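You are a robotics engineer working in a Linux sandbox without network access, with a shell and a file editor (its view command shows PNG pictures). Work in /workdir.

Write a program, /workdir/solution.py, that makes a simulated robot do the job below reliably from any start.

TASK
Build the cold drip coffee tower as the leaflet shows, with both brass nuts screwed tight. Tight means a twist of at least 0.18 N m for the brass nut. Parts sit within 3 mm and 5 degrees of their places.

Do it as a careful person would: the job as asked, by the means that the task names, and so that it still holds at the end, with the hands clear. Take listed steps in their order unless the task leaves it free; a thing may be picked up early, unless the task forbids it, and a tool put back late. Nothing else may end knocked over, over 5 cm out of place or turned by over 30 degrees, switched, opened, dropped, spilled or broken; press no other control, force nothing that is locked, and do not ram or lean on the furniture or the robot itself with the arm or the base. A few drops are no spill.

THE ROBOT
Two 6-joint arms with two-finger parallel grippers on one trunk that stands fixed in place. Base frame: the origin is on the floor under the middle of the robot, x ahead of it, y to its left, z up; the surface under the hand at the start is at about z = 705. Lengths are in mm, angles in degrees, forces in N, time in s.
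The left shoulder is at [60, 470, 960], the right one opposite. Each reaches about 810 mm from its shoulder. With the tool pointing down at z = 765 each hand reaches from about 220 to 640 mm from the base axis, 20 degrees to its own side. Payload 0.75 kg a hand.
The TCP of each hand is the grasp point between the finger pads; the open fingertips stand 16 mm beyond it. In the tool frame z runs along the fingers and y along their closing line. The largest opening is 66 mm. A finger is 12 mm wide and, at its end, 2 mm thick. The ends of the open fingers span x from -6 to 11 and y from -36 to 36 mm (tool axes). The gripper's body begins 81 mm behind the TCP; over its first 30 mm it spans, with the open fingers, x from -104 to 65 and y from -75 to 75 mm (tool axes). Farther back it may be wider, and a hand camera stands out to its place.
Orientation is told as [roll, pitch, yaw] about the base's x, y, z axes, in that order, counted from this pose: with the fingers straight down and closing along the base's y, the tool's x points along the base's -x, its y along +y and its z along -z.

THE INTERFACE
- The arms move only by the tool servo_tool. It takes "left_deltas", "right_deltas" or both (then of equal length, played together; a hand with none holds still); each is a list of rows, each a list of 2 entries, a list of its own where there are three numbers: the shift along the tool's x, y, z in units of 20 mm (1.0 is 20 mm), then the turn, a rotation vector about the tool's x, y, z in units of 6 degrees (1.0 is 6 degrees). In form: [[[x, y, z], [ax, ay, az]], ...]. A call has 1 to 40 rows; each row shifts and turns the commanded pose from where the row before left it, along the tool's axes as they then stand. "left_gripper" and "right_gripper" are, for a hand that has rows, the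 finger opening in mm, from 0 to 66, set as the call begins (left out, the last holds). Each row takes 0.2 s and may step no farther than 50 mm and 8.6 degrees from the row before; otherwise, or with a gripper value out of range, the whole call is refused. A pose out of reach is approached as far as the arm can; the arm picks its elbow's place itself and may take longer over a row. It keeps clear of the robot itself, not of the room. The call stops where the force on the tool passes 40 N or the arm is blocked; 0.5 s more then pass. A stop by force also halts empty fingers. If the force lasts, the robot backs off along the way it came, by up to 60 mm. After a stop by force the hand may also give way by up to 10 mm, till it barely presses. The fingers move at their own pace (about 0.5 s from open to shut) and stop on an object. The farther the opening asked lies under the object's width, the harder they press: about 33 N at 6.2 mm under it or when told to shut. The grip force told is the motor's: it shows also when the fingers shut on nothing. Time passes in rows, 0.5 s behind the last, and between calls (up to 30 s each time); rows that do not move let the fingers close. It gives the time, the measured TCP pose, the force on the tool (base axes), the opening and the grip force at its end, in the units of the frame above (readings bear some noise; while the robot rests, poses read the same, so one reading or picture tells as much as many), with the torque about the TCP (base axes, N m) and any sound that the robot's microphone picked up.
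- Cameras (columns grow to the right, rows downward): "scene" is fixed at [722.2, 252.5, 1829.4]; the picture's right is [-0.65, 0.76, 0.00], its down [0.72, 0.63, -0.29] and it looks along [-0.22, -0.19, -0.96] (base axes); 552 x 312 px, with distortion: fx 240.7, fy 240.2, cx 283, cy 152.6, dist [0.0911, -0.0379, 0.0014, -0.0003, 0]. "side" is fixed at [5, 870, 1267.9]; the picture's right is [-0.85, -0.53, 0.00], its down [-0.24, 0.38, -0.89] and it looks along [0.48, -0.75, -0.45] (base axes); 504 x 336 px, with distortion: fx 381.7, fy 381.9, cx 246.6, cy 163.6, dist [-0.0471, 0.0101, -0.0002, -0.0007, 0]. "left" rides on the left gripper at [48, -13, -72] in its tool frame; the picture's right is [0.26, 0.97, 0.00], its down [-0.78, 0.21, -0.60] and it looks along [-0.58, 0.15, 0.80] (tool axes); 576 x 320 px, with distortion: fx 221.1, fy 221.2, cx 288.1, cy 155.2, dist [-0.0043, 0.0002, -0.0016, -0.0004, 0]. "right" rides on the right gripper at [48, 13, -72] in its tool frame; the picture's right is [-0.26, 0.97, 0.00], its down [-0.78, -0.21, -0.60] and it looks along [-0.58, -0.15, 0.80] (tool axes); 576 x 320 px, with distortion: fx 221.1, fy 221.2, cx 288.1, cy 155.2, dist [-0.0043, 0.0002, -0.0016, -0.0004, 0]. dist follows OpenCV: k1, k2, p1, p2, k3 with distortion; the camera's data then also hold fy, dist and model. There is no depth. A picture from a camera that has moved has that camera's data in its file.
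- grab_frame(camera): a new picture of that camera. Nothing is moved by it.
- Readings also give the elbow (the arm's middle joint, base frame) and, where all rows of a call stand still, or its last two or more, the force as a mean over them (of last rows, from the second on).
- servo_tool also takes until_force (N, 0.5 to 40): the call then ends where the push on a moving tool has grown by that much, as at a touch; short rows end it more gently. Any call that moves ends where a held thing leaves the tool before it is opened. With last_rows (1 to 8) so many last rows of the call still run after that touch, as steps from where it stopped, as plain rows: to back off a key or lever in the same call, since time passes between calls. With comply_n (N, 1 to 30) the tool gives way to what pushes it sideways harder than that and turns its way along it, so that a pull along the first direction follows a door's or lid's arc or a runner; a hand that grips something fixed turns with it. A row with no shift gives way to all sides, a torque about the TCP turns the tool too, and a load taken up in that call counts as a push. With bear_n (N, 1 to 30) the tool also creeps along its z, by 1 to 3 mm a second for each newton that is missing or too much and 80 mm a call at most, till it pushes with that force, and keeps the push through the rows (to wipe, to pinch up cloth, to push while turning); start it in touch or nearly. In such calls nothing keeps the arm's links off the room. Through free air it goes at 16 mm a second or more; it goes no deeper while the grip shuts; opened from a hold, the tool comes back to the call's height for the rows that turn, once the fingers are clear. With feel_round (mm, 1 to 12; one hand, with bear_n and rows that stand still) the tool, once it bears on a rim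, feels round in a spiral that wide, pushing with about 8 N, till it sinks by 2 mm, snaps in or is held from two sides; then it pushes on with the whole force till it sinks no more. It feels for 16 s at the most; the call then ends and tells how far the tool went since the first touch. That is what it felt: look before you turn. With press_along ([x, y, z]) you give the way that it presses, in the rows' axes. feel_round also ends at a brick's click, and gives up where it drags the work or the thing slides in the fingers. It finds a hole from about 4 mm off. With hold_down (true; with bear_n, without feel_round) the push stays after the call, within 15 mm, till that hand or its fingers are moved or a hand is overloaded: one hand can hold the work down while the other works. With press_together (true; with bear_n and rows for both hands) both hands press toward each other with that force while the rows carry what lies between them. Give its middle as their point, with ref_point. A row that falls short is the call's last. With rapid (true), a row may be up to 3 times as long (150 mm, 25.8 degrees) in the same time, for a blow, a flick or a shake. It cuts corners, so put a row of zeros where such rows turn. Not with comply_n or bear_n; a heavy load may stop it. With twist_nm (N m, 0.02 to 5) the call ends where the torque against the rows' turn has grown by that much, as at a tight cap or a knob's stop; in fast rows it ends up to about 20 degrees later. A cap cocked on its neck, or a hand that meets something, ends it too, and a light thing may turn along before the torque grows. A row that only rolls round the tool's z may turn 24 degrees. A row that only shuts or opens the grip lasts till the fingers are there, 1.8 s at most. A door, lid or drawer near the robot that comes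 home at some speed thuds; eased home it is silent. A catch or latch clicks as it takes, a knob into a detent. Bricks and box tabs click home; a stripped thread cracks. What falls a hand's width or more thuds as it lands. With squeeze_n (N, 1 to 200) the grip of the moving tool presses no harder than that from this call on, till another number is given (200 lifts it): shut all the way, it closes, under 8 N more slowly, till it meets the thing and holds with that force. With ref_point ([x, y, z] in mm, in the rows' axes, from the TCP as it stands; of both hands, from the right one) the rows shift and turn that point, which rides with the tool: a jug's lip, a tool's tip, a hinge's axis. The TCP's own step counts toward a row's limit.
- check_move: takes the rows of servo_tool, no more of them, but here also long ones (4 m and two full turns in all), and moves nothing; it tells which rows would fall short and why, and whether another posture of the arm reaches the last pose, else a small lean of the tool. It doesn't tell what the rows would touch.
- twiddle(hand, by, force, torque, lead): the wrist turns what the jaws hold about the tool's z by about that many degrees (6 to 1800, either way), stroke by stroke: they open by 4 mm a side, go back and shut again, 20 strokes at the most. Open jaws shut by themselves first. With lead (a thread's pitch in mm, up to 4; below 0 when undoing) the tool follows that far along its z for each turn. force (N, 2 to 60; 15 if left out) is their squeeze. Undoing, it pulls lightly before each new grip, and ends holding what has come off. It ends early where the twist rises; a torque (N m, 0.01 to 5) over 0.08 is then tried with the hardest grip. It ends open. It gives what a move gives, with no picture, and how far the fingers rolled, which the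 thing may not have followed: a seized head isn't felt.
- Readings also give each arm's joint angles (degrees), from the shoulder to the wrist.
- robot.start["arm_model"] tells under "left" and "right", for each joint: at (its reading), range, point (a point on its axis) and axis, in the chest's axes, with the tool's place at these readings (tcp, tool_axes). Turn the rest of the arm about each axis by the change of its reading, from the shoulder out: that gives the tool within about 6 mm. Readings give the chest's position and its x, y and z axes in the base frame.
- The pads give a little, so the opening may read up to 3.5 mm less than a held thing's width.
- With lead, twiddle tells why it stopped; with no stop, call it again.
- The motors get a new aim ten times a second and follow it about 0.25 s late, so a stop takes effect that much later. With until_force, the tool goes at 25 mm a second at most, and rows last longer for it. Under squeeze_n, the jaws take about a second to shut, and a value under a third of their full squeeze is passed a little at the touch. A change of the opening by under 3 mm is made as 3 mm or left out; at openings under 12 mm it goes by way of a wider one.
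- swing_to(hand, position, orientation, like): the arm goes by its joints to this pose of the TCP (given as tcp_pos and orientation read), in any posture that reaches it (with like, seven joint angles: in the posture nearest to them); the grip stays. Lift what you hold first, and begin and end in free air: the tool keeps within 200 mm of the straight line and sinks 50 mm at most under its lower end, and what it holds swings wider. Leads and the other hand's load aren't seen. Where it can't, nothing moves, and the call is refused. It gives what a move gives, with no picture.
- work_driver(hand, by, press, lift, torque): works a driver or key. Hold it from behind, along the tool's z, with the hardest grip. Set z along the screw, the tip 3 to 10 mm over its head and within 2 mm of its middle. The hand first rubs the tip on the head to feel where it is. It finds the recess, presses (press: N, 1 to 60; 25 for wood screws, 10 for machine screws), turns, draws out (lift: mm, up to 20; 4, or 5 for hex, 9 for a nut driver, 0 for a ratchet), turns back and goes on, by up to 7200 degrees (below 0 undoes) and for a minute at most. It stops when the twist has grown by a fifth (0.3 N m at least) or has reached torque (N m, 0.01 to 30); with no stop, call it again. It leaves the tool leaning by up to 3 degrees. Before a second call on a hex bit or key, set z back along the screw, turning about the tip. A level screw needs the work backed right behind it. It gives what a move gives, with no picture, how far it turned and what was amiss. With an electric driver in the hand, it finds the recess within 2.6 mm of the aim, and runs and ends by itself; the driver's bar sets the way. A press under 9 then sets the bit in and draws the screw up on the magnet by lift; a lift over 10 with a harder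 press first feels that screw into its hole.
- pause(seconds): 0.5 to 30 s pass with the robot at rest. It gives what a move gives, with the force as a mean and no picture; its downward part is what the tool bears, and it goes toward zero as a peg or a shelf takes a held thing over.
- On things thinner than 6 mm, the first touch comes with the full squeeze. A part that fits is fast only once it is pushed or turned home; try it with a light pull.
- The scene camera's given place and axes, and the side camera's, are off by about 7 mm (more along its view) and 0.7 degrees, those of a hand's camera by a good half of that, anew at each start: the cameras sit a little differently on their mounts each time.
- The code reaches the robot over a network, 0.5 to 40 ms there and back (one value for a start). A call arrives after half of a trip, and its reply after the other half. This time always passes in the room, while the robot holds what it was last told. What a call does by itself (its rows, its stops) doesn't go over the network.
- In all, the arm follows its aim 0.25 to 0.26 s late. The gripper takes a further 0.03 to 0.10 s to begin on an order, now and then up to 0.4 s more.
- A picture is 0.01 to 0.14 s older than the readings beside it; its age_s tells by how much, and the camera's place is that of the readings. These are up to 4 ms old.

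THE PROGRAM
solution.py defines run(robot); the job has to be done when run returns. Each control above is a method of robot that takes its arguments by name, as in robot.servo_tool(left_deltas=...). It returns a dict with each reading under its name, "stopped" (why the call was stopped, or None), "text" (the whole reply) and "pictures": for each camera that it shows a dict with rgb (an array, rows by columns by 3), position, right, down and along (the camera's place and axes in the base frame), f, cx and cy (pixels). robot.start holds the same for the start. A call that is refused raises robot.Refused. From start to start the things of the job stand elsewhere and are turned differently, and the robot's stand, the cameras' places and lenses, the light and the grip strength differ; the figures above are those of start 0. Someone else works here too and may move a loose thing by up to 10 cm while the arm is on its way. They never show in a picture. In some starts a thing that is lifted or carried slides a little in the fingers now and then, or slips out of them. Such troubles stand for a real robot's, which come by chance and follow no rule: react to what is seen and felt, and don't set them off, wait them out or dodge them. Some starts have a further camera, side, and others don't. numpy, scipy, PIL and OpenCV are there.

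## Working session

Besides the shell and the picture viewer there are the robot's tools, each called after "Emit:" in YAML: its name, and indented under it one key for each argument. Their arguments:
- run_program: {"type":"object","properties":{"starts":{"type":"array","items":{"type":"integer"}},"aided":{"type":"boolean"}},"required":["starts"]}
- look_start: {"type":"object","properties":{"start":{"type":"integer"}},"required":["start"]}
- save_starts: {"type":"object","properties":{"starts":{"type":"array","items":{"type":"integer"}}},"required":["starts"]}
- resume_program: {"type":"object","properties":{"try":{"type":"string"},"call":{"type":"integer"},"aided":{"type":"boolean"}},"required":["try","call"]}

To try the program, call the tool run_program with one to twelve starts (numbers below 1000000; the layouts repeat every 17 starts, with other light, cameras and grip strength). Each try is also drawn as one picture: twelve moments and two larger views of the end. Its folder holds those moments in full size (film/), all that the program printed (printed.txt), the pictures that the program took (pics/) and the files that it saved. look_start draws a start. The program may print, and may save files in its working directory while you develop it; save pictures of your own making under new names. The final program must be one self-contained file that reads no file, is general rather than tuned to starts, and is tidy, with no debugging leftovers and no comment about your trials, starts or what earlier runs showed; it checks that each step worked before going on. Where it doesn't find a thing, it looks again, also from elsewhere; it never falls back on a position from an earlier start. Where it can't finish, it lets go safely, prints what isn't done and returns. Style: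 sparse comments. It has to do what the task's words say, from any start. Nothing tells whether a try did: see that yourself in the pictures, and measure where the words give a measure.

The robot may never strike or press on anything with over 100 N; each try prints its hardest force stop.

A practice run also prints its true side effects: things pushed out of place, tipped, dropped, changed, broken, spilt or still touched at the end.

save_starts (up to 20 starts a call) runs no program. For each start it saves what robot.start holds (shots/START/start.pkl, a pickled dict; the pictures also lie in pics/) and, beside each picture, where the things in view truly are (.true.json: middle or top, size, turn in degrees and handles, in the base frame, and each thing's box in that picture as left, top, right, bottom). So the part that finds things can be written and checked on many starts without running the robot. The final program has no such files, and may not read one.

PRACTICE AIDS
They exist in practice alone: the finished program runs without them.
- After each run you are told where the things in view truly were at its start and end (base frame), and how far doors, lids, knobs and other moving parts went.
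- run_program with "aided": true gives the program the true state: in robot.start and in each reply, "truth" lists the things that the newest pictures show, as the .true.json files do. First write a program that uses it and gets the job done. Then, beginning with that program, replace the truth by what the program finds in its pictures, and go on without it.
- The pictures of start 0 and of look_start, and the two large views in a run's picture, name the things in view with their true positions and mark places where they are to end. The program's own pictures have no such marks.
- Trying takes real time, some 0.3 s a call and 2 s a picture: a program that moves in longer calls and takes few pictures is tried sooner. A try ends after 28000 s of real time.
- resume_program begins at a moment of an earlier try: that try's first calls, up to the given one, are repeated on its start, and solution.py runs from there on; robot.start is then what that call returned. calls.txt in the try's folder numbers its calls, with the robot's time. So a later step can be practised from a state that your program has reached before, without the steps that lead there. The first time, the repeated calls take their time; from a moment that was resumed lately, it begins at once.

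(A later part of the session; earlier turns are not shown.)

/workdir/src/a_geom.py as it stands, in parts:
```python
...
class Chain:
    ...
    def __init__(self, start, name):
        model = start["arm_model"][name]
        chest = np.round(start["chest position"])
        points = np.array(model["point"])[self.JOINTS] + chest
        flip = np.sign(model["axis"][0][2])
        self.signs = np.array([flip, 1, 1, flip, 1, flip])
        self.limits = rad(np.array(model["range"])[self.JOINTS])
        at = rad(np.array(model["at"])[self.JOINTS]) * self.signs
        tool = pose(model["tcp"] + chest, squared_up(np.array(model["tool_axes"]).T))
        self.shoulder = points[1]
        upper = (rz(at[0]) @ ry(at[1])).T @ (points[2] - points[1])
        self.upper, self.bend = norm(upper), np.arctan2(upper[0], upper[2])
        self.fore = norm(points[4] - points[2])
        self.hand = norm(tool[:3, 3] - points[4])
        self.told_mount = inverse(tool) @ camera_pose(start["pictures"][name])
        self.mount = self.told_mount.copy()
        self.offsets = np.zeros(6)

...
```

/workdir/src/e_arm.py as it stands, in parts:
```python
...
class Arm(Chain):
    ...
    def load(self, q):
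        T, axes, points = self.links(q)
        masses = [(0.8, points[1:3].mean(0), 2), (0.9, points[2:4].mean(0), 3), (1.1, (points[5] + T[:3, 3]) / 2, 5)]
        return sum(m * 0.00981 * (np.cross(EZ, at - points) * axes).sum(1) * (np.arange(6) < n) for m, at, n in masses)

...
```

```bash
cd /workdir; cat src/e_arm.py src/f_room.py src/g_cell.py src/h_grasp.py
```

```text
# ---------------------------------------------------------------- moving an arm

LOUD = False  # DEV
STILL = [[0.0, 0.0, 0.0], [0.0, 0.0, 0.0]]
OPEN = 66.0


class Arm(Chain):
    """An arm that is steered in true poses, with its joints' sag and friction made up for."""

    def __init__(self, robot, name, arms):
        super().__init__(robot.start, name)
        self.robot, self.name, self.arms = robot, name, arms
        self.side = 1 if name == "left" else -1
        self.aim, self.way, self.held = None, np.ones(6), None
        self.learnt = np.zeros((2, 6))
        self.note(robot.start)

    def note(self, reply):
        self.told = self.read(reply, self.name)
        self.opening = float(reply[self.name + "_opening"])

    def call(self, control, **options):
        try:
            reply = getattr(self.robot, control)(**options)
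        except self.robot.Refused as refusal:
            raise Trouble(f"the {self.name} arm refused a move: {refusal}")
        for arm in self.arms:
            arm.note(reply)
        return reply

    @property
    def q(self):
        return self.told + self.offsets

    @property
    def T(self):
        return self.fk(self.q)

    def lag(self, q, way):
        """How far the joints stay from their command when they last moved that way."""
        load = self.load(q)
        friction = rad([0.33, 0.3, 0.35, 0.25, 0.15, 0.5] + abs(load) * [0, 0.06, 0.04, 0, 0, 0])
        learnt = self.learnt[0] * (1 - way) / 2 + self.learnt[1] * (1 + way) / 2
        return rad(load * [0, 0.125, 0.13, 0.45, 0.4, 0]) - friction * way + learnt

    def load(self, q):
        T, axes, points = self.links(q)
        masses = [(0.8, points[1:3].mean(0), 2), (0.9, points[2:4].mean(0), 3), (1.1, (points[5] + T[:3, 3]) / 2, 5)]
        return sum(m * 0.00981 * (np.cross(EZ, at - points) * axes).sum(1) * (np.arange(6) < n) for m, at, n in masses)

    def creep(self, T, onward, within=0.6, tries=4):
        """Comes to a pose with every joint moving as it will go on, so that friction acts alike each time."""
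        q = self.reach(T)
        way = np.where(np.linalg.solve(self.jacobian(q), np.r_[onward, 0, 0, 0]) < 0, -1.0, 1.0)
        back = -rad([0.9, 1.5, 1.6, 1.2, 1.0, 1.6]) * way
        for attempt in range(tries):
            self.way = way
            reply = self.send([self.command(q + back * share, way) for share in (1, 1, 0.45, 0)], 1)
            miss = self.q - q
            if reply["stopped"] or abs(miss).max() > rad(2.5):
                break
            error = difference(self.T, T)
            print("    creep", error[:3], deg(error[3:]), deg(miss), way) if LOUD else None  # DEV
            if norm(np.cross(error[:3], onward)) < within and norm(error[:3]) < 3 * within:
                break
            self.learnt[(way > 0).astype(int), np.arange(6)] += (0.6 if attempt else 0.85) * miss
        return reply

    def reach(self, T):
        q = self.ik(T, self.q)
        if q is None:
            raise Trouble(f"a pose is out of the {self.name} arm's reach")
        return q

    def line(self, T, stride=10.0, start=None, rest=1, **options):
        """Moves the tool straight to a pose."""
        start = self.T if start is None else start
        x = difference(T, start)
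        n = int(max(norm(x[:3]), 3 * deg(norm(x[3:]))) / stride) + 1
        aims, a = [], self.reach(start)
        for k in range(1, n + 1):
            b = self.reach(nudged(start, x * k / n))
            self.way = np.where(abs(b - a) > rad(0.1) / n, np.sign(b - a), self.way)
            aims.append(self.command(b, self.way))
            a = b
        return self.send(aims, rest, **options)

    def command(self, q, way):
        return self.fk(q - self.offsets - self.lag(q, way))

    def anchor(self):
        """Sets the commanded pose anew, to hold the arm where it is."""
        q = self.told - self.lag(self.q, np.zeros(6))
        T = self.fk(q)
        R = T[:3, :3] @ ry(np.pi)
        turns = deg([np.arctan2(R[2, 1], R[2, 2]), -np.arcsin(R[2, 0]), np.arctan2(R[1, 0], R[0, 0])])
        self.call("swing_to", hand=self.name, position=T[:3, 3].tolist(), orientation=turns.tolist(),
                  like=np.insert(deg(q) * self.signs, 2, 0).tolist())
        self.aim = T

    def rows(self, aims):
        rows = []
        for aim in aims:
            x = difference(aim, self.aim)
            n = int(max(norm(x[:3]) / 48, deg(norm(x[3:])) / 8.4)) + 1
            for _ in range(n):
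                back = self.aim[:3, :3].T
                rows.append([(back @ x[:3] / n / 20).tolist(), (back @ deg(x[3:]) / n / 6).tolist()])
                self.aim = nudged(self.aim, x / n)
        return rows

    def send(self, aims, rest=0, **options):
        rows = self.rows(aims) + [STILL] * rest
        for k in range(0, len(rows), 40):
            reply = self.call("servo_tool", **{self.name + "_deltas": rows[k:k + 40]}, **options)
            if reply["stopped"]:
                self.aim = self.command(self.q, np.zeros(6))
                break
        return reply

    def aims_along(self, path, stride=32.0):
        aims, a = [], self.q
        for b in path:
            self.way = np.where(abs(b - a) > rad(0.05), np.sign(b - a), self.way)
            steps = np.linspace(a, b, 9)
            moves = np.array([difference(self.fk(v), self.fk(u)) for u, v in zip(steps, steps[1:])])
            n = int(8 * max(norm(moves[:, :3], axis=1).max() / stride, deg(norm(moves[:, 3:], axis=1)).max() / 7.5)) + 1
            aims += [self.command(a + (b - a) * k / n, self.way) for k in range(1, n + 1)]
            a = b
        return aims

    def follow(self, path, stride=32.0, rest=1, **options):
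        return self.send(self.aims_along(path, stride), rest, **options)

    def grip(self, opening, rest=3, **options):
        return self.send([], rest, **{self.name + "_gripper": float(opening)}, **options)

    def look(self):
        picture = self.robot.grab_frame(camera=self.name)["pictures"][self.name]
        return View(picture, self, self.told.copy(), self.opening)

    def hand_pose(self, x, y, z, heading, lean, roll=0):
        """A pose given for the right arm, mirrored for the left."""
        flip = -self.side
        return pose((x, y * flip, z), rz(rad(heading) * flip) @ rx(rad(roll) * flip) @ ry(rad(180 - lean)))


PARK = (260, -520, 1010, 0, 0)
SURVEY = [(220, -210, 990, 10, -5, -5), (410, -130, 1040, -10, -20, 5), (440, -50, 1010, -40, -5, 10),
          (420, -100, 1010, -70, -30, 20), (440, -510, 1010, -170, -35, 0), (450, -420, 1040, -20, -30, 20),
          (230, -210, 1010, 90, -25, -10), (400, -110, 1010, 140, -35, 15), (470, -520, 1040, 90, -10, 10),
          (450, -470, 1040, 170, -35, 20), (410, -520, 990, 110, -20, -10), (260, -560, 990, 10, -10, 20)]


# ---------------------------------------------------------------- keeping clear

PINCH = np.array([3.0, 0.0, 9.0])


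def carried(T, balls):
    return np.c_[apply(T, balls[:, :3]), balls[:, 3]]


def finger_balls():
    balls = []
    for z in (14, 10, 5, -1, -8, -16, -26, -37, -49, -61, -72):
        back = 16 - z
        r, wide = min(1.5 + 0.14 * back, 10), min(5.5 + 0.35 * back, 28 if z > -55 else 21)
        balls += [(3.5 - 0.04 * back + x, min(0.11 * back, 6) + r, z, r) for x in np.linspace(r - wide, wide - r, 3)]
    return np.array(balls)


FINGER = finger_balls()
PALM = np.vstack([filled(-18, 18, -77, 77, -99, -73, 9), filled(-39, 12, -17, 17, -135, -87, 12),
                  filled(-58, -36, -14, 14, -137, -115, 10),
                  carried(pose((-79, 0, -117), ry(rad(27))), filled(-23, 23, -23, 23, -13, 13, 9)),
                  [(-6, 0, z, 38) for z in (-160, -180, -200)]])
LENS = np.vstack([filled(41, 67, -12, 12, -94, -69, 9), filled(17, 45, -6, 6, -92, -81, 6)])


def hand_balls(opening, side):
    """The gripper in its tool frame, the fingers first."""
    finger = FINGER + [0, opening / 2, 0, 0]
    return np.vstack([finger, finger * [1, -1, 1, 1], LENS - [0, 14 * side, 0, 0], PALM])


def arm_balls(arm, q, hand):
    """The hand's balls and the arm's links in the room."""
    T, _, joints = arm.links(q)
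    links = np.vstack([np.linspace(joints[3], joints[2], 9)[1:], np.linspace(joints[2], joints[1], 5)[1:3]])
    return np.vstack([carried(T, hand), np.c_[links, np.full(len(links), 42.0)]])


def gaps(balls, bodies, far=60.0):
    """The room between each ball and the bodies, up to far."""
    flat = balls.reshape(-1, 4)
    least = flat[:, 2] - TABLE
    for body in bodies:
        near = np.flatnonzero(((flat[:, :3] - body.middle) ** 2).sum(1) < (body.shape.radius + far + flat[:, 3]) ** 2)
        least[near] = np.minimum(least[near], body.shape.distance(apply(inverse(body.T), flat[near, :3])))
    return np.minimum(least - flat[:, 3], far).reshape(balls.shape[:-1])


def block(kind, x0, x1, y0, y1, z0, z1, T=np.eye(4)):
    """A box to keep out of."""
    shape = Shape(plates=[((x1 - x0) / 2, (y1 - y0) / 2, 0, z1 - z0, [])])
    return Body(kind, T @ pose(((x0 + x1) / 2, (y0 + y1) / 2, z0)), shape)


# ---------------------------------------------------------------- the two arms in the room

class Cell:
    """The arms, what is known of the room, and moves that keep clear of it."""

    def __init__(self, robot):
        self.arms = []
        self.arms += [Arm(robot, name, self.arms) for name in ("left", "right")]
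        self.things, self.fixtures = [], [block("platform", -250, 180, -560, 560, 600, 830)]
        self.views = []

    def other(self, arm):
        return self.arms[arm is self.arms[0]]

    def obstacles(self, *leave):
        held = [arm.held for arm in self.arms]
        return [b for b in self.things + self.fixtures if b not in leave and b not in held]

    def outfit(self, arm):
        """The balls of the hand and of what it holds."""
        hand = hand_balls(arm.opening, arm.side)
        return hand if arm.held is None else np.vstack([hand, carried(arm.hold, arm.held.shape.balls())])

    def room(self, arm, postures, hand, bodies, both=True):
        """The least gap in each posture; to the other arm it counts 25 mm less."""
        balls = np.array([arm_balls(arm, q, hand) for q in postures])
        least = gaps(balls, bodies).min(1)
        if both:
            other = self.other(arm)
            theirs = arm_balls(other, other.q, self.outfit(other))[::2]
            for k, mine in enumerate(balls[:, ::2]):
                apart = np.sqrt(((mine[:, None, :3] - theirs[:, :3]) ** 2).sum(2)) - mine[:, 3:] - theirs[:, 3]
                least[k] = min(least[k], apart.min() - 25)
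        return least

    def route(self, arm, goal, margin=18.0):
        """Postures that lead to the goal through free air."""
        hand, bodies, start = self.outfit(arm), self.obstacles(), arm.q
        ends = self.room(arm, [start, goal], hand, bodies)
        lever = np.array([500, 500, 450, 200, 220, 110.0])

        def free(a, b):
            qs = np.linspace(a, b, int(norm((b - a) * lever) / 14) + 2)
            need = np.minimum.reduce([np.full(len(qs), margin)] +
                                     [gap - 1.5 + 0.08 * norm((qs - q) * lever, axis=1) for q, gap in zip((start, goal), ends)])
            return (self.room(arm, qs, hand, bodies) >= need).all()

        if free(start, goal):
            return [goal]
        nodes = []
        for q, up, back in itertools.product((start, goal), (0, 40, 90, 160, 240), (0, 50, 120)):
            T = arm.fk(q)
            inward = unit((arm.shoulder - T[:3, 3]) * [1, 1, 0])
            nodes += [arm.ik(shifted(T, up * EZ + back * way)) for way in (inward, -T[:3, 2] * [1, 1, 0])[:1 + (back > 0)]]
        for share in DICE.uniform(0, 1, 50):
            nodes.append(start + (goal - start) * share + rad([0, -20, 5, 0, 0, 0]) + DICE.normal(size=6) * rad(14))
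        nodes = [q for q in nodes if q is not None and arm.slack(q) > 0]
        nodes = np.array([start, goal] + [q for q, gap in zip(nodes, self.room(arm, nodes, hand, bodies)) if gap > margin])
        costs, known = norm((nodes[:, None] - nodes) * lever, axis=2) + 40, set()
        costs[0, 1] = costs[1, 0] = np.inf
        for _ in range(400):
            before = dijkstra(costs, indices=0, return_predecessors=True)[1]
            if before[1] < 0:
                break
            path = [1]
            while path[0]:
                path.insert(0, before[path[0]])
            for edge in zip(path, path[1:]):
                if edge not in known and not free(*nodes[list(edge)]):
                    costs[edge] = costs[edge[::-1]] = np.inf
                    break
                known.add(edge)
            else:
                return list(nodes[path[1:]])
        raise Trouble(f"the {arm.name} arm finds no free way")

    def travel(self, arm, goal):
        for q in self.route(arm, goal):
            reply = arm.follow([q], stride=32.0 if arm.held is None else 24.0)
            if reply["stopped"]:
                arm.anchor()
                raise Trouble(f"the {arm.name} arm was stopped on its way: {reply['stopped']}")

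    def park(self, arm):
        goal = arm.ik(arm.hand_pose(*PARK))
        if abs(goal - arm.q).max() > rad(5):
            self.travel(arm, goal)

    def survey(self):
        """Looks over the table with both hands and calibrates the arms on those pictures."""
        for arm in self.arms:
            arm.anchor()
            if arm.T[2, 3] < 1000:
                arm.line(shifted(arm.T, (1010 - arm.T[2, 3]) * EZ), 25)
            arm.follow([arm.ik(arm.hand_pose(*PARK))])
        for arm in self.arms:
            for place in SURVEY:
                arm.follow([arm.ik(arm.hand_pose(*place))], rest=2)
                self.views.append(arm.look())
            arm.follow([arm.ik(arm.hand_pose(*PARK))])
        return calibrate(self.arms, self.views)


# ---------------------------------------------------------------- choosing grasps and viewpoints

# kind: pinch height, width there, best lean, squeeze
GRIPS = {"jar": (46, 57, 35, 18), "strainer": (15, 58, 30, 15), "cup": (48, 54, 35, 18), "filter": (52, 8, 35, 18),
         "spreader": (14, 54, 30, 15), "sleeve": (60, 18, 40, 22), "nut": (12, 29, 20, 22), "tank": (56, 57, 35, 18),
         "valve": (90, 14, 35, 18), "lid": (14, 57, 30, 15), "shelf": (9, 54, 10, 30)}


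def grasp(height, heading, lean, along=0.0):
    """The tool's pose in a part's frame."""
    R = rz(heading) @ ry(np.pi - lean)
    return pose([along, 0, height] - R @ PINCH, R)


def opening_for(kind):
    return min(OPEN, GRIPS[kind][1] + 22)


def ease(cell, arm, poses, opening, bodies, own=None):
    """How comfortably the arm stands in each pose, in millimetres of room; the fingers may come closer."""
    postures = [arm.ik(T) for T in poses]
    slack = np.array([-1 if q is None else arm.slack(q) for q in postures])
    result, good = np.full(len(poses), -99.0), np.flatnonzero(slack > 0)
    if len(good):
        hand = hand_balls(opening, arm.side)
        balls = np.array([arm_balls(arm, postures[k], hand) for k in good])
        room, n = gaps(balls, bodies, 30), 2 * len(FINGER)
        if own is not None:
            room[:, n:] = np.minimum(room[:, n:], gaps(balls[:, n:], [own], 30))
        tips = np.r_[FINGER[:, 2], FINGER[:, 2]] > -10
        room[:, :n] += np.where(tips, 7, 3)
        result[good] = np.minimum(room.min(1), 8 + deg(slack[good])) + 0.1 * np.minimum(room[:, n:].min(1), 30) - 3
    return result


def viewpoints(cell, arm, target, directions, distance):
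    """Postures, with their room, in which the hand camera sees the target from these directions."""
    ray = unit(arm.mount[:3, :3] @ [0, -0.33, 1])
    poses = []
    for direction, turn in itertools.product(directions, rad(np.arange(0, 360, 30))):
        R = rot(direction * turn) @ turn_onto(ray, -direction)
        poses.append(pose(target + direction * distance - R @ arm.mount[:3, 3], R))
    postures = [(q, k // 12) for k, q in enumerate(map(arm.ik, poses)) if q is not None and arm.slack(q) > rad(3)]
    if not postures:
        return []
    room = cell.room(arm, [q for q, _ in postures], cell.outfit(arm), cell.obstacles())
    return [(q, directions[k], gap) for (q, k), gap in zip(postures, room)]


def heading_to(azimuth, elevation):
    return np.array([np.cos(azimuth) * np.cos(elevation), np.sin(azimuth) * np.cos(elevation), np.sin(elevation)])
```

```bash
cd /workdir; cat dev/rec.py dev/q4.py tools/load.py tools/mkcell.py
```

```text
import pickle, time as _time, traceback, os, io, glob
np.set_printoptions(precision=2, suppress=True, linewidth=220)
class Recorder:
    def __init__(s, robot, n=0):
        s.robot, s.start, s.Refused, s.n = robot, robot.start, robot.Refused, n
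        s.f = open('log.pkl', 'wb'); pickle.dump(robot.start, s.f); s.last = robot.start; s.truth = robot.start.get('truth', []); s.t = robot.start['time']
    def __getattr__(s, name):
        if name.startswith('__'): raise AttributeError(name)
        def f(**k):
            s.n += 1
            try: r = getattr(s.robot, name)(**k)
            except s.Refused as e:
                pickle.dump((name, k, str(e)), s.f); raise
            pickle.dump((name, k, dict(r)), s.f); s.f.flush(); s.last = r
            if 'truth' in r: s.truth = r['truth']
            if 'time' in r: s.t = r['time']
            return r
        return f
KIND={'amber jar':'jar','jar strainer':'strainer','grounds cup':'cup','stemmed filter':'filter','drip spreader':'spreader','water tank':'tank','needle valve':'valve','tank lid':'lid','tower shelf':'shelf','brass sleeve':'sleeve','brass nut':'nut','drip tower base':'base','glassware board':'board','tower parts board':'board'}
def true_body(t):
    k=KIND[t['name']];return Body(k,pose([t['centre'][0],t['centre'][1],t['centre'][2]-t['size'][2]/2 if k!='board' else 705],rz(rad(t['yaw']))))
class _P(pickle.Pickler):
    def persistent_id(s,o):
        if isinstance(o,type) and globals().get(o.__name__) is o: return ('c',o.__name__)
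        if isinstance(o,Recorder): return ('r',)
        if isinstance(o,Shape):
            for k,v in SHAPES.items():
                if v is o: return ('s',k)
class _U(pickle.Unpickler):
    def persistent_load(s,p):
        return globals().get(p[1]) if p[0]=='c' else s.robot if p[0]=='r' else SHAPES[p[1]]
def _get(v): return {k:x for k,x in v.__dict__.items() if k!='smooth'}
def _set(v,d): v.__dict__.update(d);v.smooth=cv2.GaussianBlur(v.rgb.astype(np.float32),(0,0),0.5)
View.__getstate__=_get;View.__setstate__=_set
def dump(o,name):
    with open(name,'wb') as f:_P(f).dump(o)
def load(name,robot=None):
    with open(name,'rb') as f:
        u=_U(f);u.robot=robot;return u.load()
def run(robot):
    global LOUD;LOUD=True
    robot=Recorder(robot);cell=load('/workdir/ck/cell0.pkl',robot)
    L,R=cell.arms;OUT=[]
    for a in cell.arms: a.anchor()
    def near(b,n=8): return sorted([v for v in cell.views if v.sees(v.project(b.middle[None])[0])[0]],key=lambda v:norm(v.T[:3,3]-b.middle))[:n]
    seen=set()
    for b in sorted(cell.things,key=lambda b:b.middle[0]):
      if b.kind not in GRIPS or b.kind in seen or b.kind not in KINDS: continue
      seen.add(b.kind)
      try:
        a=L if b.middle[1]>0 else R;o=cell.other(a);h,w,best,sq=GRIPS[b.kind];op=opening_for(b.kind)
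        C=[(az,l) for az in rad(np.arange(0,360,15) if b.kind!='shelf' else [0,180]) for l in rad([0,10,20,30,35,40,45])]
        P=[b.T@grasp(h,*c) for c in C];e=np.minimum(ease(cell,a,P,op,cell.obstacles(b),b),ease(cell,a,[shifted(T,50*EZ) for T in P],op,cell.obstacles(b),b))
        k=np.argmax(np.minimum(e,15)-.15*abs(deg([c[1] for c in C])-best));print(b.kind,deg(C[k]),e[k].round(1))
        a.grip(op);cell.travel(a,a.reach(shifted(P[k],50*EZ)));a.send([],2);v=a.look();m=b.middle
        fit([(b,freedom(b,(2,2,1),(2,2,1) if b.tilt>.1 else (.3,.3,1)))],[v]+near(b,5),cell.things,fixed=[v]);print('  refit',b.middle-m,round(b.score,2))
        T=b.T@grasp(h,*C[k]);OUT.append((b.kind,'hover',v,b.T,None))
        a.line(shifted(T,25*EZ));a.creep(shifted(T,25*EZ),-EZ,1.0);r=a.line(T,6,shifted(T,25*EZ));print('  at',difference(a.T,T)[:3],r['stopped'])
        OUT.append((b.kind,'open',a.look(),b.T,None))
        r=a.grip(0,8,squeeze_n=sq);print('  opening',a.opening,r[a.name+'_finger_force'],difference(a.T,T)[:3])
        a.held,a.hold=b,inverse(a.T)@b.T;T=a.T
        a.line(shifted(T,(60 if b.kind not in('valve','sleeve') else 60)*EZ),8);b.T=a.T@a.hold
        G=inverse(a.hold);best=None
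        for az in rad(np.arange(0,360,15)):
            q=a.ik(pose((400,30*a.side,1030-b.shape.height/2),rz(az))@G)
            if q is not None and a.slack(q)>rad(5):
                s=a.fk(q)[:3,2]@unit(np.array([.6,-a.side,0]))+.3*a.fk(q)[:3,0]@[0,a.side*-1,0]*(b.kind=='shelf')
                if best is None or s>best[0]:best=s,q
        cell.travel(a,best[1]);a.send([],2);b.T=a.T@a.hold;v=a.look();OUT.append((b.kind,'own',v,b.T,a.T));print('  opening',a.opening)
        for el in(35,0,-30):
            vp=[x for x in viewpoints(cell,o,b.middle,[heading_to(az,rad(el)) for az in rad(np.arange(0,360,15))],(150 if b.kind!='shelf' else 200)) if x[2]>-12]
            if not vp: print('  no view',el);continue
            q=max(vp,key=lambda x:x[1]@a.T[:3,2]-.1*norm(x[0]-o.q))[0]
            try: cell.travel(o,q);o.send([],2);OUT.append((b.kind,el,o.look(),b.T,a.T))
            except Trouble as t: print('  ',el,t)
        cell.park(o)
        cell.travel(a,a.reach(shifted(T,60*EZ)));a.line(shifted(T,25*EZ));a.creep(shifted(T,25*EZ),-EZ,.7);a.line(T,6,shifted(T,25*EZ));b.T=a.T@a.hold
        a.grip(op,4);a.held=None;a.line(shifted(T,60*EZ))
      except Trouble as t: print(b.kind,t);break
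      dump(OUT,'out.pkl')
    print('\n'*3+' '*2000)
KINDS=('jar','strainer','cup','filter','spreader','tank','sleeve','nut','valve','lid','shelf')
import pickle,glob,os,sys,time
os.environ['OMP_NUM_THREADS']='1';os.environ['OPENBLAS_NUM_THREADS']='1'
import numpy as np
for f in sorted(glob.glob('/workdir/src/[a-y]_*.py')): exec(compile(open(f).read(),f,'exec'))
np.set_printoptions(precision=2,suppress=True,linewidth=220)
def old_views(run,pick=None):
    D=pickle.load(open(f'/workdir/runs/{run}/log.pkl','rb'));C={h:Chain(D['start'],h) for h in('left','right')}
    P=[l for l in D['log'] if l['kind']=='pic' and l['cam'] in C]
    V=[View(l['pic'],C[l['cam']],C[l['cam']].read(l['read'],l['cam']),l['read'][l['cam']+'_opening']) for l in (P if pick is None else [P[i] for i in pick])]
    return D,C,V
def show_cal():
    x,s=calibrate.info
    for k in(0,12): print(' off',deg(x[k:k+6]),'+-',deg(s[k:k+6]),'mount',x[k+6:k+9],deg(x[k+9:k+12]),'+-',s[k+6:k+9],deg(s[k+9:k+12]))
    print(' play rms',deg(x[24:-1].reshape(-1,6).std(0)),'table',x[-1].round(2),s[-1].round(2))
def mont(ims,name,cols=4):
    ims=list(ims)
    while len(ims)%cols: ims.append(ims[0]*0)
    cv2.imwrite(name,np.vstack([np.hstack(ims[k:k+cols]) for k in range(0,len(ims),cols)])[:,:,::-1])
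def draw(view,bodies,T=None,scale=4,crop=None,others=(),pad=14,size=None,gamma=1,dots=True):
    T=view.T if T is None else T
    U=[outline(b,view,T,list(bodies)+list(others),2.)[1] for b in bodies];A=np.vstack(U)
    if crop is None or len(A)==0: l,t,r,b=0,0,*view.size
    if crop is True and len(A):
        c=(A.min(0)+A.max(0))/2;h=(A.max(0)-A.min(0)).max()/2+pad;l,t=c-h;r,b=c+h
    elif crop is not None and crop is not True: l,t,r,b=crop
    if size: scale=size/(r-l)
    M=np.array([[scale,0,-l*scale],[0,scale,-t*scale]],float)
    src=view.rgb if gamma==1 else (255*(view.rgb/255.)**gamma).astype(np.uint8)
    im=cv2.warpAffine(src,M,(size,size) if size else (int((r-l)*scale),int((b-t)*scale)),flags=cv2.INTER_CUBIC)
    if dots:
      for k,u in enumerate(U):
        for p in (u-[l,t])*scale: cv2.circle(im,(int(p[0]*8),int(p[1]*8)),8,[(255,0,255),(0,255,0),(0,0,255),(255,0,0),(0,255,255)][k%5],-1,cv2.LINE_AA,3)
    return im
def run4():
    D,C,V=old_views('004_start13');cal=pickle.load(open('/workdir/runs/004_start13/cal.pkl','rb'))
    for c,(o,m) in zip(C.values(),cal[-2:]): c.offsets,c.mount=o,m
    for v,p in zip(V,cal): v.play=p;v.locate()
    return D,C,V
KIND={'amber jar':'jar','jar strainer':'strainer','grounds cup':'cup','stemmed filter':'filter','drip spreader':'spreader','water tank':'tank','needle valve':'valve','tank lid':'lid','tower shelf':'shelf','brass sleeve':'sleeve','brass nut':'nut','drip tower base':'base','glassware board':'board','tower parts board':'board'}
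def true_body(t):
    k=KIND[t['name']];return Body(k,pose([t['centre'][0],t['centre'][1],t['centre'][2]-t['size'][2]/2 if k!='board' else 705],rz(rad(t['yaw']))))
def read_log(run):
    f=open(glob.glob(f'/workdir/runs/{run}*/log.pkl')[0] if not os.path.exists(f'/workdir/runs/{run}/log.pkl') else f'/workdir/runs/{run}/log.pkl','rb');S=pickle.load(f);L=[]
    while True:
        try:L.append(pickle.load(f))
        except Exception:break
    return S,L
def log_views(run,n=None):
    S,L=read_log(run);C={h:Chain(S,h) for h in('left','right')};last=S;V=[];TR={}
    for name,k,r in L:
        if isinstance(r,str):continue
        if 'time' in r:last=r
        if name=='grab_frame' and k['camera'] in C:
            h=k['camera'];V.append(View(r['pictures'][h],C[h],C[h].read(last,h),last[h+'_opening']));V[-1].truth=r.get('truth')
            for t in r.get('truth',[]):
                if t['name'] in KIND: TR[t['name'],tuple(np.round(np.array(t['centre'])/10))]=t
            if len(V)==n:break
    return S,C,V,list(TR.values())
def check_truth(V,TR,kinds=('tank','strainer','shelf','cup','sleeve','filter','lid','spreader','base')):
    B=[true_body(t) for t in TR];o=[]
    for b,tt in zip(B,TR):
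        if tt['tilt'] or b.kind not in kinds:continue
        vs=sorted([v for v in V if v.sees(v.project(b.middle[None])[0])[0]],key=lambda v:norm(v.T[:3,3]-b.middle))[:12]
        m=b.middle;fit([(b,freedom(b,(3,3,3),(.3,.3,1)))],vs,B);o.append(f'{b.kind[:3]}{b.middle-m}'.replace('  ',' '))
    print('  ',*o)
exec(compile(open('/workdir/dev/rec.py').read(),'rec','exec'))
def offline_cell(run,cls=None):
    S,C,V,TR=log_views(run);_,L=read_log(run)
    class Fake: start=S
    r=Recorder.__new__(Recorder);r.__dict__.update(start=S)
    cell=(cls or Cell)(r);V=V[:12]+V[16:28] if len(V)==32 else V[:24]
    for v in V: v.chain=cell.arms[v.chain is C['right']]
    cell.views=V;f=f'/workdir/runs/{run}/M.pkl'
    global table_matches
    tm=table_matches
    if not os.path.exists(f): pickle.dump(tm(V),open(f,'wb'))
    table_matches=lambda v:pickle.load(open(f,'rb'))
    cell.counts=calibrate(cell.arms,V);table_matches=tm
    last=[x for x in L if not isinstance(x[2],str) and 'time' in x[2]][-1][2]
    for a in cell.arms:a.note(last)
    return cell,TR
def meridian(v,b,cam=None,s=.12,wide=36,x0=0,zr=None,gamma=.75):
    cam=v.T if cam is None else cam
    e=apply(inverse(b.T),cam[:3,3])-[x0,0,0];side=unit(np.cross(EZ,e));z0,z1=zr or (-4,b.shape.height+4)
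    U,W=np.meshgrid(np.arange(-wide,wide,s),np.arange(z1,z0,-s));pts=U[...,None]*side+W[...,None]*EZ+[x0,0,0]
    im=cv2.remap((255*(v.rgb/255.)**gamma).astype(np.uint8),v.project(apply(b.T,pts),cam)[0].astype(np.float32),None,cv2.INTER_CUBIC)
    o=im.copy()
    for a in range(-wide//5*5+5,wide,5):
        x=int((a+wide)/s);cv2.line(o,(x,0),(x,im.shape[0]),(0,255,0) if a%10 else (255,0,0),1)
        if a%10==0:cv2.putText(im,str(a),(x+2,12),0,.4,(0,0,255))
    for a in range(int(z0)//5*5+5,int(z1),5):
        y=int((z1-a)/s);cv2.line(o,(0,y),(im.shape[1],y),(0,255,0) if a%10 else (255,0,0),1)
        if a%10==0:cv2.putText(im,str(a),(2,y-2),0,.4,(0,0,255))
    return cv2.addWeighted(im,.7,o,.3,0),e
def rowimg(ims):
    h=max(i.shape[0] for i in ims);return np.hstack([np.pad(i,((0,h-i.shape[0]),(0,4),(0,0))) for i in ims])
def colimg(ims,name):
    w=max(i.shape[1] for i in ims);cv2.imwrite(name,np.vstack([np.pad(i,((0,4),(0,w-i.shape[1]),(0,0))) for i in ims])[:,:,::-1])
def hough(pairs,R,Z,s=.25,x0=0,vis=True):
    r,z=np.meshgrid(R,Z);H=np.zeros(r.shape);N=H+1e-9
    for v,b in pairs:
        g=[cv2.Sobel(v.smooth,-1,1-k,k,ksize=1) for k in(0,1)];eye=apply(inverse(b.T),v.T[:3,3]);h=np.zeros(r.shape);n=h.copy()
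        for a in np.linspace(0,2*np.pi,60,endpoint=False):
            P=np.stack([x0+r*np.cos(a),r*np.sin(a),z],-1);uv=v.project(apply(b.T,P))[0];t=unit(v.project(apply(b.T,P+[-.1*np.sin(a),.1*np.cos(a),0]))[0]-uv)
            gx,gy=[cv2.remap(x,uv.astype(np.float32),None,cv2.INTER_LINEAR) for x in g]
            m=norm(gx*t[...,1:]-gy*t[...,:1],axis=2);w=v.sees(uv)*1.
            if vis: w*=~b.shape.blocks(P.reshape(-1,3),eye,1.5).reshape(r.shape)
            h+=w*np.sqrt(m);n+=w
        H+=h;N+=n
    return H/(N+12)
def heat(H,R,Z,sh,px=10,x0=0):
    s=R[1]-R[0];k=px*s;im=cv2.applyColorMap(np.uint8(255*np.clip((H/H.max()-.25)/.75,0,1)),cv2.COLORMAP_INFERNO)[::-1,:,::-1]
    im=cv2.resize(np.ascontiguousarray(im),None,fx=k,fy=k,interpolation=cv2.INTER_CUBIC)
    for r,z,x in sh.rings:
        if x==x0:cv2.drawMarker(im,(int((r-R[0]+s/2)*px),int((Z[-1]-z+s/2)*px)),(0,255,255),0,7)
    return im
def peaks(H,R,Z,n=9):
    from scipy.ndimage import maximum_filter
    i,j=np.nonzero(H==maximum_filter(H,7));o=np.argsort(-H[i,j])[:n]
    return ' '.join(f'({R[j[k]]:.1f},{Z[i[k]]:.1f}|{H[i[k],j[k]]:.1f})' for k in o)
exec(open('tools/load.py').read())
def mk(run,out):
    cell,TR=offline_cell(run)
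    cell.things=[true_body(t) for t in TR]
    for b,t in zip(cell.things,TR):
        vs=sorted([v for v in cell.views if v.sees(v.project(b.middle[None])[0])[0]],key=lambda v:norm(v.T[:3,3]-b.middle))[:12]
        for _ in(0,1):fit([(b,freedom(b,(4,4,1.5 if t['tilt'] else .4),(10,10,1) if t['tilt'] else (.2,.2,1)))],vs,cell.things)
    dump(cell,out)
if __name__=='__main__':mk('012_start0','ck/cell0.pkl')
```

```bash
cd /workdir; ls runs ck shots; cat shots/0/pics/*scene*.true.json | head -c 3500
```

```text
ck:
F.pkl
M16.pkl
PP.pkl
base0.pkl
cell0.pkl
fing.pkl

runs:
002_start6
003_start13
004_start13
005_start13
006_start13
007_start13
008_start13
009_start13
010_start13
011_start13
011_start20
011_start3
012_start0
012_start1
012_start2
012_start3
012_start4
012_start5
013_start0
013_start5
014_start0
015_start0
016_start0
017_start0
018_start0

shots:
0
1
10
11
12
13
14
15
16
2
3
4
5
6
7
8
9
{"time_s": 0.0, "things": [{"name": "amber jar", "centre": [630.0, 236.0, 745.0], "size": [57.0, 57.0, 62.0], "yaw": -84.0, "tilt": 0, "foot_top_z": [714.0, 776.0], "box": [290, 198, 303, 213]}, {"name": "jar strainer", "centre": [486.0, 442.0, 719.0], "size": [58.0, 58.0, 17.0], "yaw": 34.0, "tilt": 14, "foot_top_z": [701.0, 737.0], "box": [347, 206, 360, 220]}, {"name": "grounds cup", "centre": [365.0, 391.0, 746.0], "size": [54.0, 54.0, 64.0], "yaw": 162.0, "tilt": 0, "foot_top_z": [714.0, 778.0], "box": [354, 176, 369, 190]}, {"name": "stemmed filter", "centre": [335.0, 285.0, 747.0], "size": [46.0, 46.0, 66.0], "yaw": -166.0, "tilt": 0, "foot_top_z": [714.0, 780.0], "box": [339, 161, 349, 170]}, {"name": "drip spreader", "centre": [513.0, 351.0, 721.0], "size": [54.0, 54.0, 15.0], "yaw": 73.0, "tilt": 0, "foot_top_z": [714.0, 729.0], "box": [326, 197, 338, 210]}, {"name":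 "water tank", "centre": [642.0, 139.0, 742.0], "size": [57.0, 57.0, 74.0], "yaw": 143.0, "tilt": 0, "foot_top_z": [705.0, 779.0], "box": [272, 185, 285, 200]}, {"name": "needle valve", "centre": [348.0, -260.0, 764.0], "size": [14.0, 14.0, 100.0], "yaw": -88.0, "tilt": 0, "foot_top_z": [714.0, 814.0], "box": [254, 89, 259, 100]}, {"name": "tank lid", "centre": [329.0, -336.0, 721.0], "size": [57.0, 57.0, 15.0], "yaw": 145.0, "tilt": 0, "foot_top_z": [714.0, 729.0], "box": [244, 84, 255, 94]}, {"name": "tower shelf", "centre": [594.0, -335.0, 719.0], "size": [190.0, 54.0, 10.0], "yaw": -93.0, "tilt": 0, "foot_top_z": [714.0, 724.0], "box": [197, 109, 230, 141]}, {"name": "brass sleeve", "centre": [433.0, -248.0, 756.0], "size": [18.0, 18.0, 84.0], "yaw": -88.0, "tilt": 0, "foot_top_z": [714.0, 798.0], "box": [245, 104, 250, 114]}, {"name": "tower shelf", "centre": [513.0, -330.0, 719.0], "size": [190.0, 54.0, 10.0], "yaw": -88.0, "tilt": 0, "foot_top_z": [714.0, 724.0], "box": [208, 100, 243, 130]}, {"name": "brass sleeve", "centre": [436.0, -363.0, 756.0], "size": [18.0, 18.0, 84.0], "yaw": -88.0, "tilt": 0, "foot_top_z": [714.0, 798.0], "box": [227, 91, 233, 101]}, {"name": "brass nut", "centre": [611.0, -189.0, 713.0], "size": [29.0, 29.0, 16.0], "yaw": -128.0, "tilt": 0, "foot_top_z": [705.0, 721.0], "box": [229, 142, 235, 149]}, {"name": "brass nut", "centre": [392.0, -417.0, 722.0], "size": [29.0, 29.0, 16.0], "yaw": 147.0, "tilt": 0, "foot_top_z": [714.0, 730.0], "box": [227, 85, 233, 91]}, {"name": "glassware board", "centre": [497.0, 305.0, 709.0], "size": [245.0, 340.0, 9.0], "yaw": -90.0, "tilt": 0, "foot_top_z": [705.0, 714.0], "box": [282, 151, 367, 243]}, {"name": "drip tower base", "centre": [522.0, -10.0, 817.0], "size": [200.0, 120.0, 223.0], "yaw": -90.0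, "tilt": 0, "foot_top_z": [705.0, 928.0], "box": [248, 128, 296, 177]}]}
```

View /workdir/start0/pics/000_scene.png

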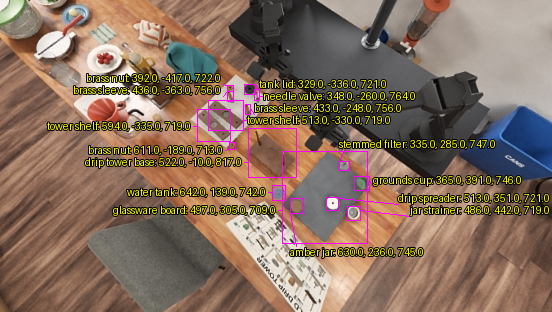

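View /workdir/start0/pics/000_side.png

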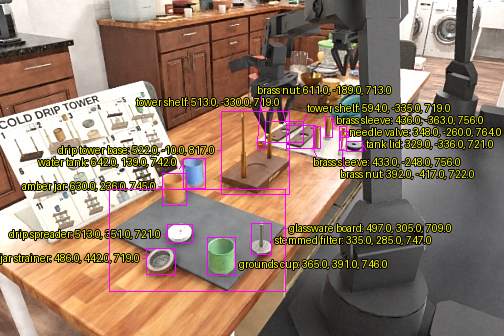

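```bash
cd /workdir; cat dev/q6.py; cat > tools/lay.py <<'E'
import json,glob,numpy as np
KIND={'amber jar':'jar','jar strainer':'strainer','grounds cup':'cup','stemmed filter':'filter','drip spreader':'spreader','water tank':'tank','needle valve':'valve','tank lid':'lid','tower shelf':'shelf','brass sleeve':'sleeve','brass nut':'nut','drip tower base':'base','glassware board':'boardL','tower parts board':'boardR'}
def layout(s):
    T={}
    for f in glob.glob(f'/workdir/shots/{s}/pics/*.true.json'):
        for t in json.load(open(f))['things']:
            if t['name'] in KIND: T[t['name'],tuple(t['centre'])]=t
    return list(T.values())
if __name__=='__main__':
  for s in range(17):
    T=layout(s);b=[t for t in T if 'base' in t['name']][0];c=np.array(b['centre'])
    o=f"{s} n{len(T)} base{c[:2].astype(int)} {b['yaw']:.0f}"
    for t in T:
        k=KIND[t['name']];d=(np.array(t['centre'])-c)[:2].astype(int)
        if 'board' in k: o+=f" {k[-1]}{d}{t['yaw']:.0f}"
    for t in T:
        k=KIND[t['name']];d=(np.array(t['centre'])-c)[:2].astype(int)
        if k=='shelf': o+=f" sh{np.array(t['centre'][:2],int)}{t['yaw']:.0f}/{t['tilt']}"
        elif k!='base' and abs(d[1])<200: o+=f" {k}{d}"
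    print(o.replace('[ ','[').replace('  ',' '))
E
python tools/lay.py
```

```text
def run(robot):
    robot=Recorder(robot);cell=load('/workdir/ck/cell0.pkl',robot);rng=np.random.default_rng(1);OUT=[]
    for a in cell.arms: a.anchor()
    B=-rad([0.9,1.5,1.6,1.2,1.0,1.6])
    ST={'A':((1,1,.45,0),0),'B':((1,1,0),0),'E':((1,1,.7,.5,.3,.15,0),0),'V':((1,1,.6,.3,0),14),'W':((1,1,.6,.3,0,0,0,0),26),'D':((1,1,-.8,-.8,.6,.6,-.45,-.45,.3,.3,-.2,-.2,0),0)}
    for a,p in((cell.arms[0],(400,0,830,0,35)),(cell.arms[1],(390,-75,960,30,20))):
        T0=a.hand_pose(*p);cell.travel(a,a.reach(T0))
        for n,(sh,up) in ST.items():
            E=[];J=[]
            for k in range(8):
                T=shifted(T0,rng.uniform(-2,2,3)*(k>2));q=a.reach(T);way=np.where(np.linalg.solve(a.jacobian(q),np.r_[-EZ,0,0,0])<0,-1.,1.)
                if n[0] in'VW': aims=[a.command(a.reach(shifted(T,up*EZ*s))+B*way*(i<2),way) for i,s in enumerate((1,1,1)+sh[2:])]
                else: aims=[a.command(q+B*way*s,way*(n!='D')) for s in sh]
                a.send(aims,1);E.append(difference(a.T,T)[:3]);J.append(deg(a.q-q))
            E=np.array(E);print(a.name[0],n,'mean',E.mean(0),'same',E[:3].std(0),'all',E.std(0),'J',np.std(J,0))
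        cell.park(a)
0 n16 base[522 -10] -90 L[-25 315]-90 tank[120 149] sh[594 -335]-93/0 sh[513 -330]-88/0 nut[ 89 -179]
1 n16 base[422 -60] -90 R[-36 -304]-87 jar[114 106] sh[531 -446]-88/0 sh[416 -448]-88/0
2 n16 base[522 40] -90 L[-19 307]-89 jar[-37 158] tank[103 163] sh[617 -284]-91/0 sh[530 -282]-91/0 nut[117 -184]
3 n16 base[422 40] -90 R[-25 -315]-90 tank[128 41] sh[522 -275]-90/0 sh[435 -275]-90/0
4 n16 base[422 40] -90 R[-18 -279]-81 tank[-22 152] sh[539 -185]124/0 sh[441 -233]-81/0
5 n16 base[472 -10] -90 R[-25 -315]-90 tank[109 133] sh[595 -381]97/0 sh[485 -325]-90/0
6 n16 base[472 140] -90 L[-25 315]-90 jar[130 131] sh[609 -247]90/0 sh[486 -181]-88/0 nut[ 70 -185]
7 n16 base[472 -10] -90 R[-25 -315]-90 tank[124 61] sh[572 -325]-90/0 sh[485 -325]-90/0
8 n16 base[472 40] -90 R[-36 -309]-84 jar[108 167] lid[-170 -179] sh[560 -257]-84/0 sh[474 -265]-84/0
9 n16 base[572 -10] -90 R[-22 -326]-89 tank[-64 150] sh[724 -379]104/11 sh[588 -335]-89/0
10 n16 base[522 90] -90 L[-25 315]-90 jar[123 85] tank[-27 155] sh[665 -280]-118/0 sh[535 -225]-90/0
11 n16 base[472 90] -90 R[-25 -315]-90 jar[12 165] filter[-177 199] tank[117 13] sh[572 -225]-90/0 sh[495 -276]89/0Traceback (most recent call last):
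  File "/workdir/tools/lay.py", line 11, in <module>
    T=layout(s);b=[t for t in T if 'base' in t['name']][0];c=np.array(b['centre'])
                  ~~~~~~~~~~~~~~~~~~~~~~~~~~~~~~~~~~~~~^^^
IndexError: list index out of range
```

```bash
cd /workdir; python - <<'E'
import sys;sys.path.insert(0,'tools')
from lay import *
for s in range(12,17):
    T=layout(s);print(s,len(T),' '.join(f"{KIND[t['name']]}{t['centre'][:2]}".replace('.0','').replace(' ','')+(f"{t['yaw']:.0f}/{t['tilt']}" if t['size'][0]>150 else '') for t in T if t['size'][0]>150 or abs(t['centre'][1])<200))
import pickle
for s in range(17):
    S=pickle.load(open(f'shots/{s}/start.pkl','rb'));print(s,np.round(S['chest position']),list(S['pictures']),end='; ')
E
```

```text
12 16 valve[272,-100] lid[213,-74] shelf[540,-232]71/0 sleeve[357,-90] shelf[419,-230]89/0 boardR[397,-175]-90/0 boardL[401,456]-93/0
13 16 shelf[519,-277]-90/0 sleeve[354,-192] shelf[432,-277]-90/0 boardR[394,-277]-90/0 base[422,40]-90/0
14 16 jar[535,-19] cup[475,175] spreader[213,181] tank[408,47] shelf[503,-356]-88/0 shelf[429,-400]-84/0 boardR[391,-403]-84/0 base[422,-110]-90/0
15 16 tank[590,108] shelf[572,-275]-90/0 sleeve[407,-190] shelf[478,-304]83/0 nut[478,-173] base[472,40]-90/0 boardL[447,355]-90/0
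16 16 jar[544,166] shelf[570,-243]84/0 shelf[485,-325]-90/0 base[472,-10]-90/0 boardR[447,-325]-90/0
0 [ -0.   0. 960.] ['scene', 'right', 'left', 'side']; 1 [ -0.   0. 960.] ['scene', 'right', 'left', 'side']; 2 [ -0.   0. 960.] ['scene', 'right', 'left', 'side']; 3 [ -0.   0. 960.] ['scene', 'right', 'left', 'side']; 4 [ -0.   0. 960.] ['scene', 'right', 'left', 'side']; 5 [ -0.   0. 960.] ['scene', 'right', 'left', 'side']; 6 [ -0.   0. 960.] ['scene', 'right', 'left', 'side']; 7 [  0.  -0. 960.] ['scene', 'right', 'left', 'side']; 8 [  0.   0. 960.] ['scene', 'right', 'left', 'side']; 9 [ -0.   0. 960.] ['scene', 'right', 'left', 'side']; 10 [ -0.   0. 960.] ['scene', 'right', 'left', 'side']; 11 [  0.   0. 960.] ['scene', 'right', 'left', 'side']; 12 [ -0.  -0. 960.] ['scene', 'right', 'left', 'side']; 13 [ -0.  -0. 960.] ['scene', 'right', 'left', 'side']; 14 [ -0.   0. 960.] ['scene', 'right', 'left', 'side']; 15 [ -0.   0. 960.] ['scene', 'right', 'left', 'side']; 16 [  0.  -0. 960.] ['scene', 'right', 'left', 'side']; 
```

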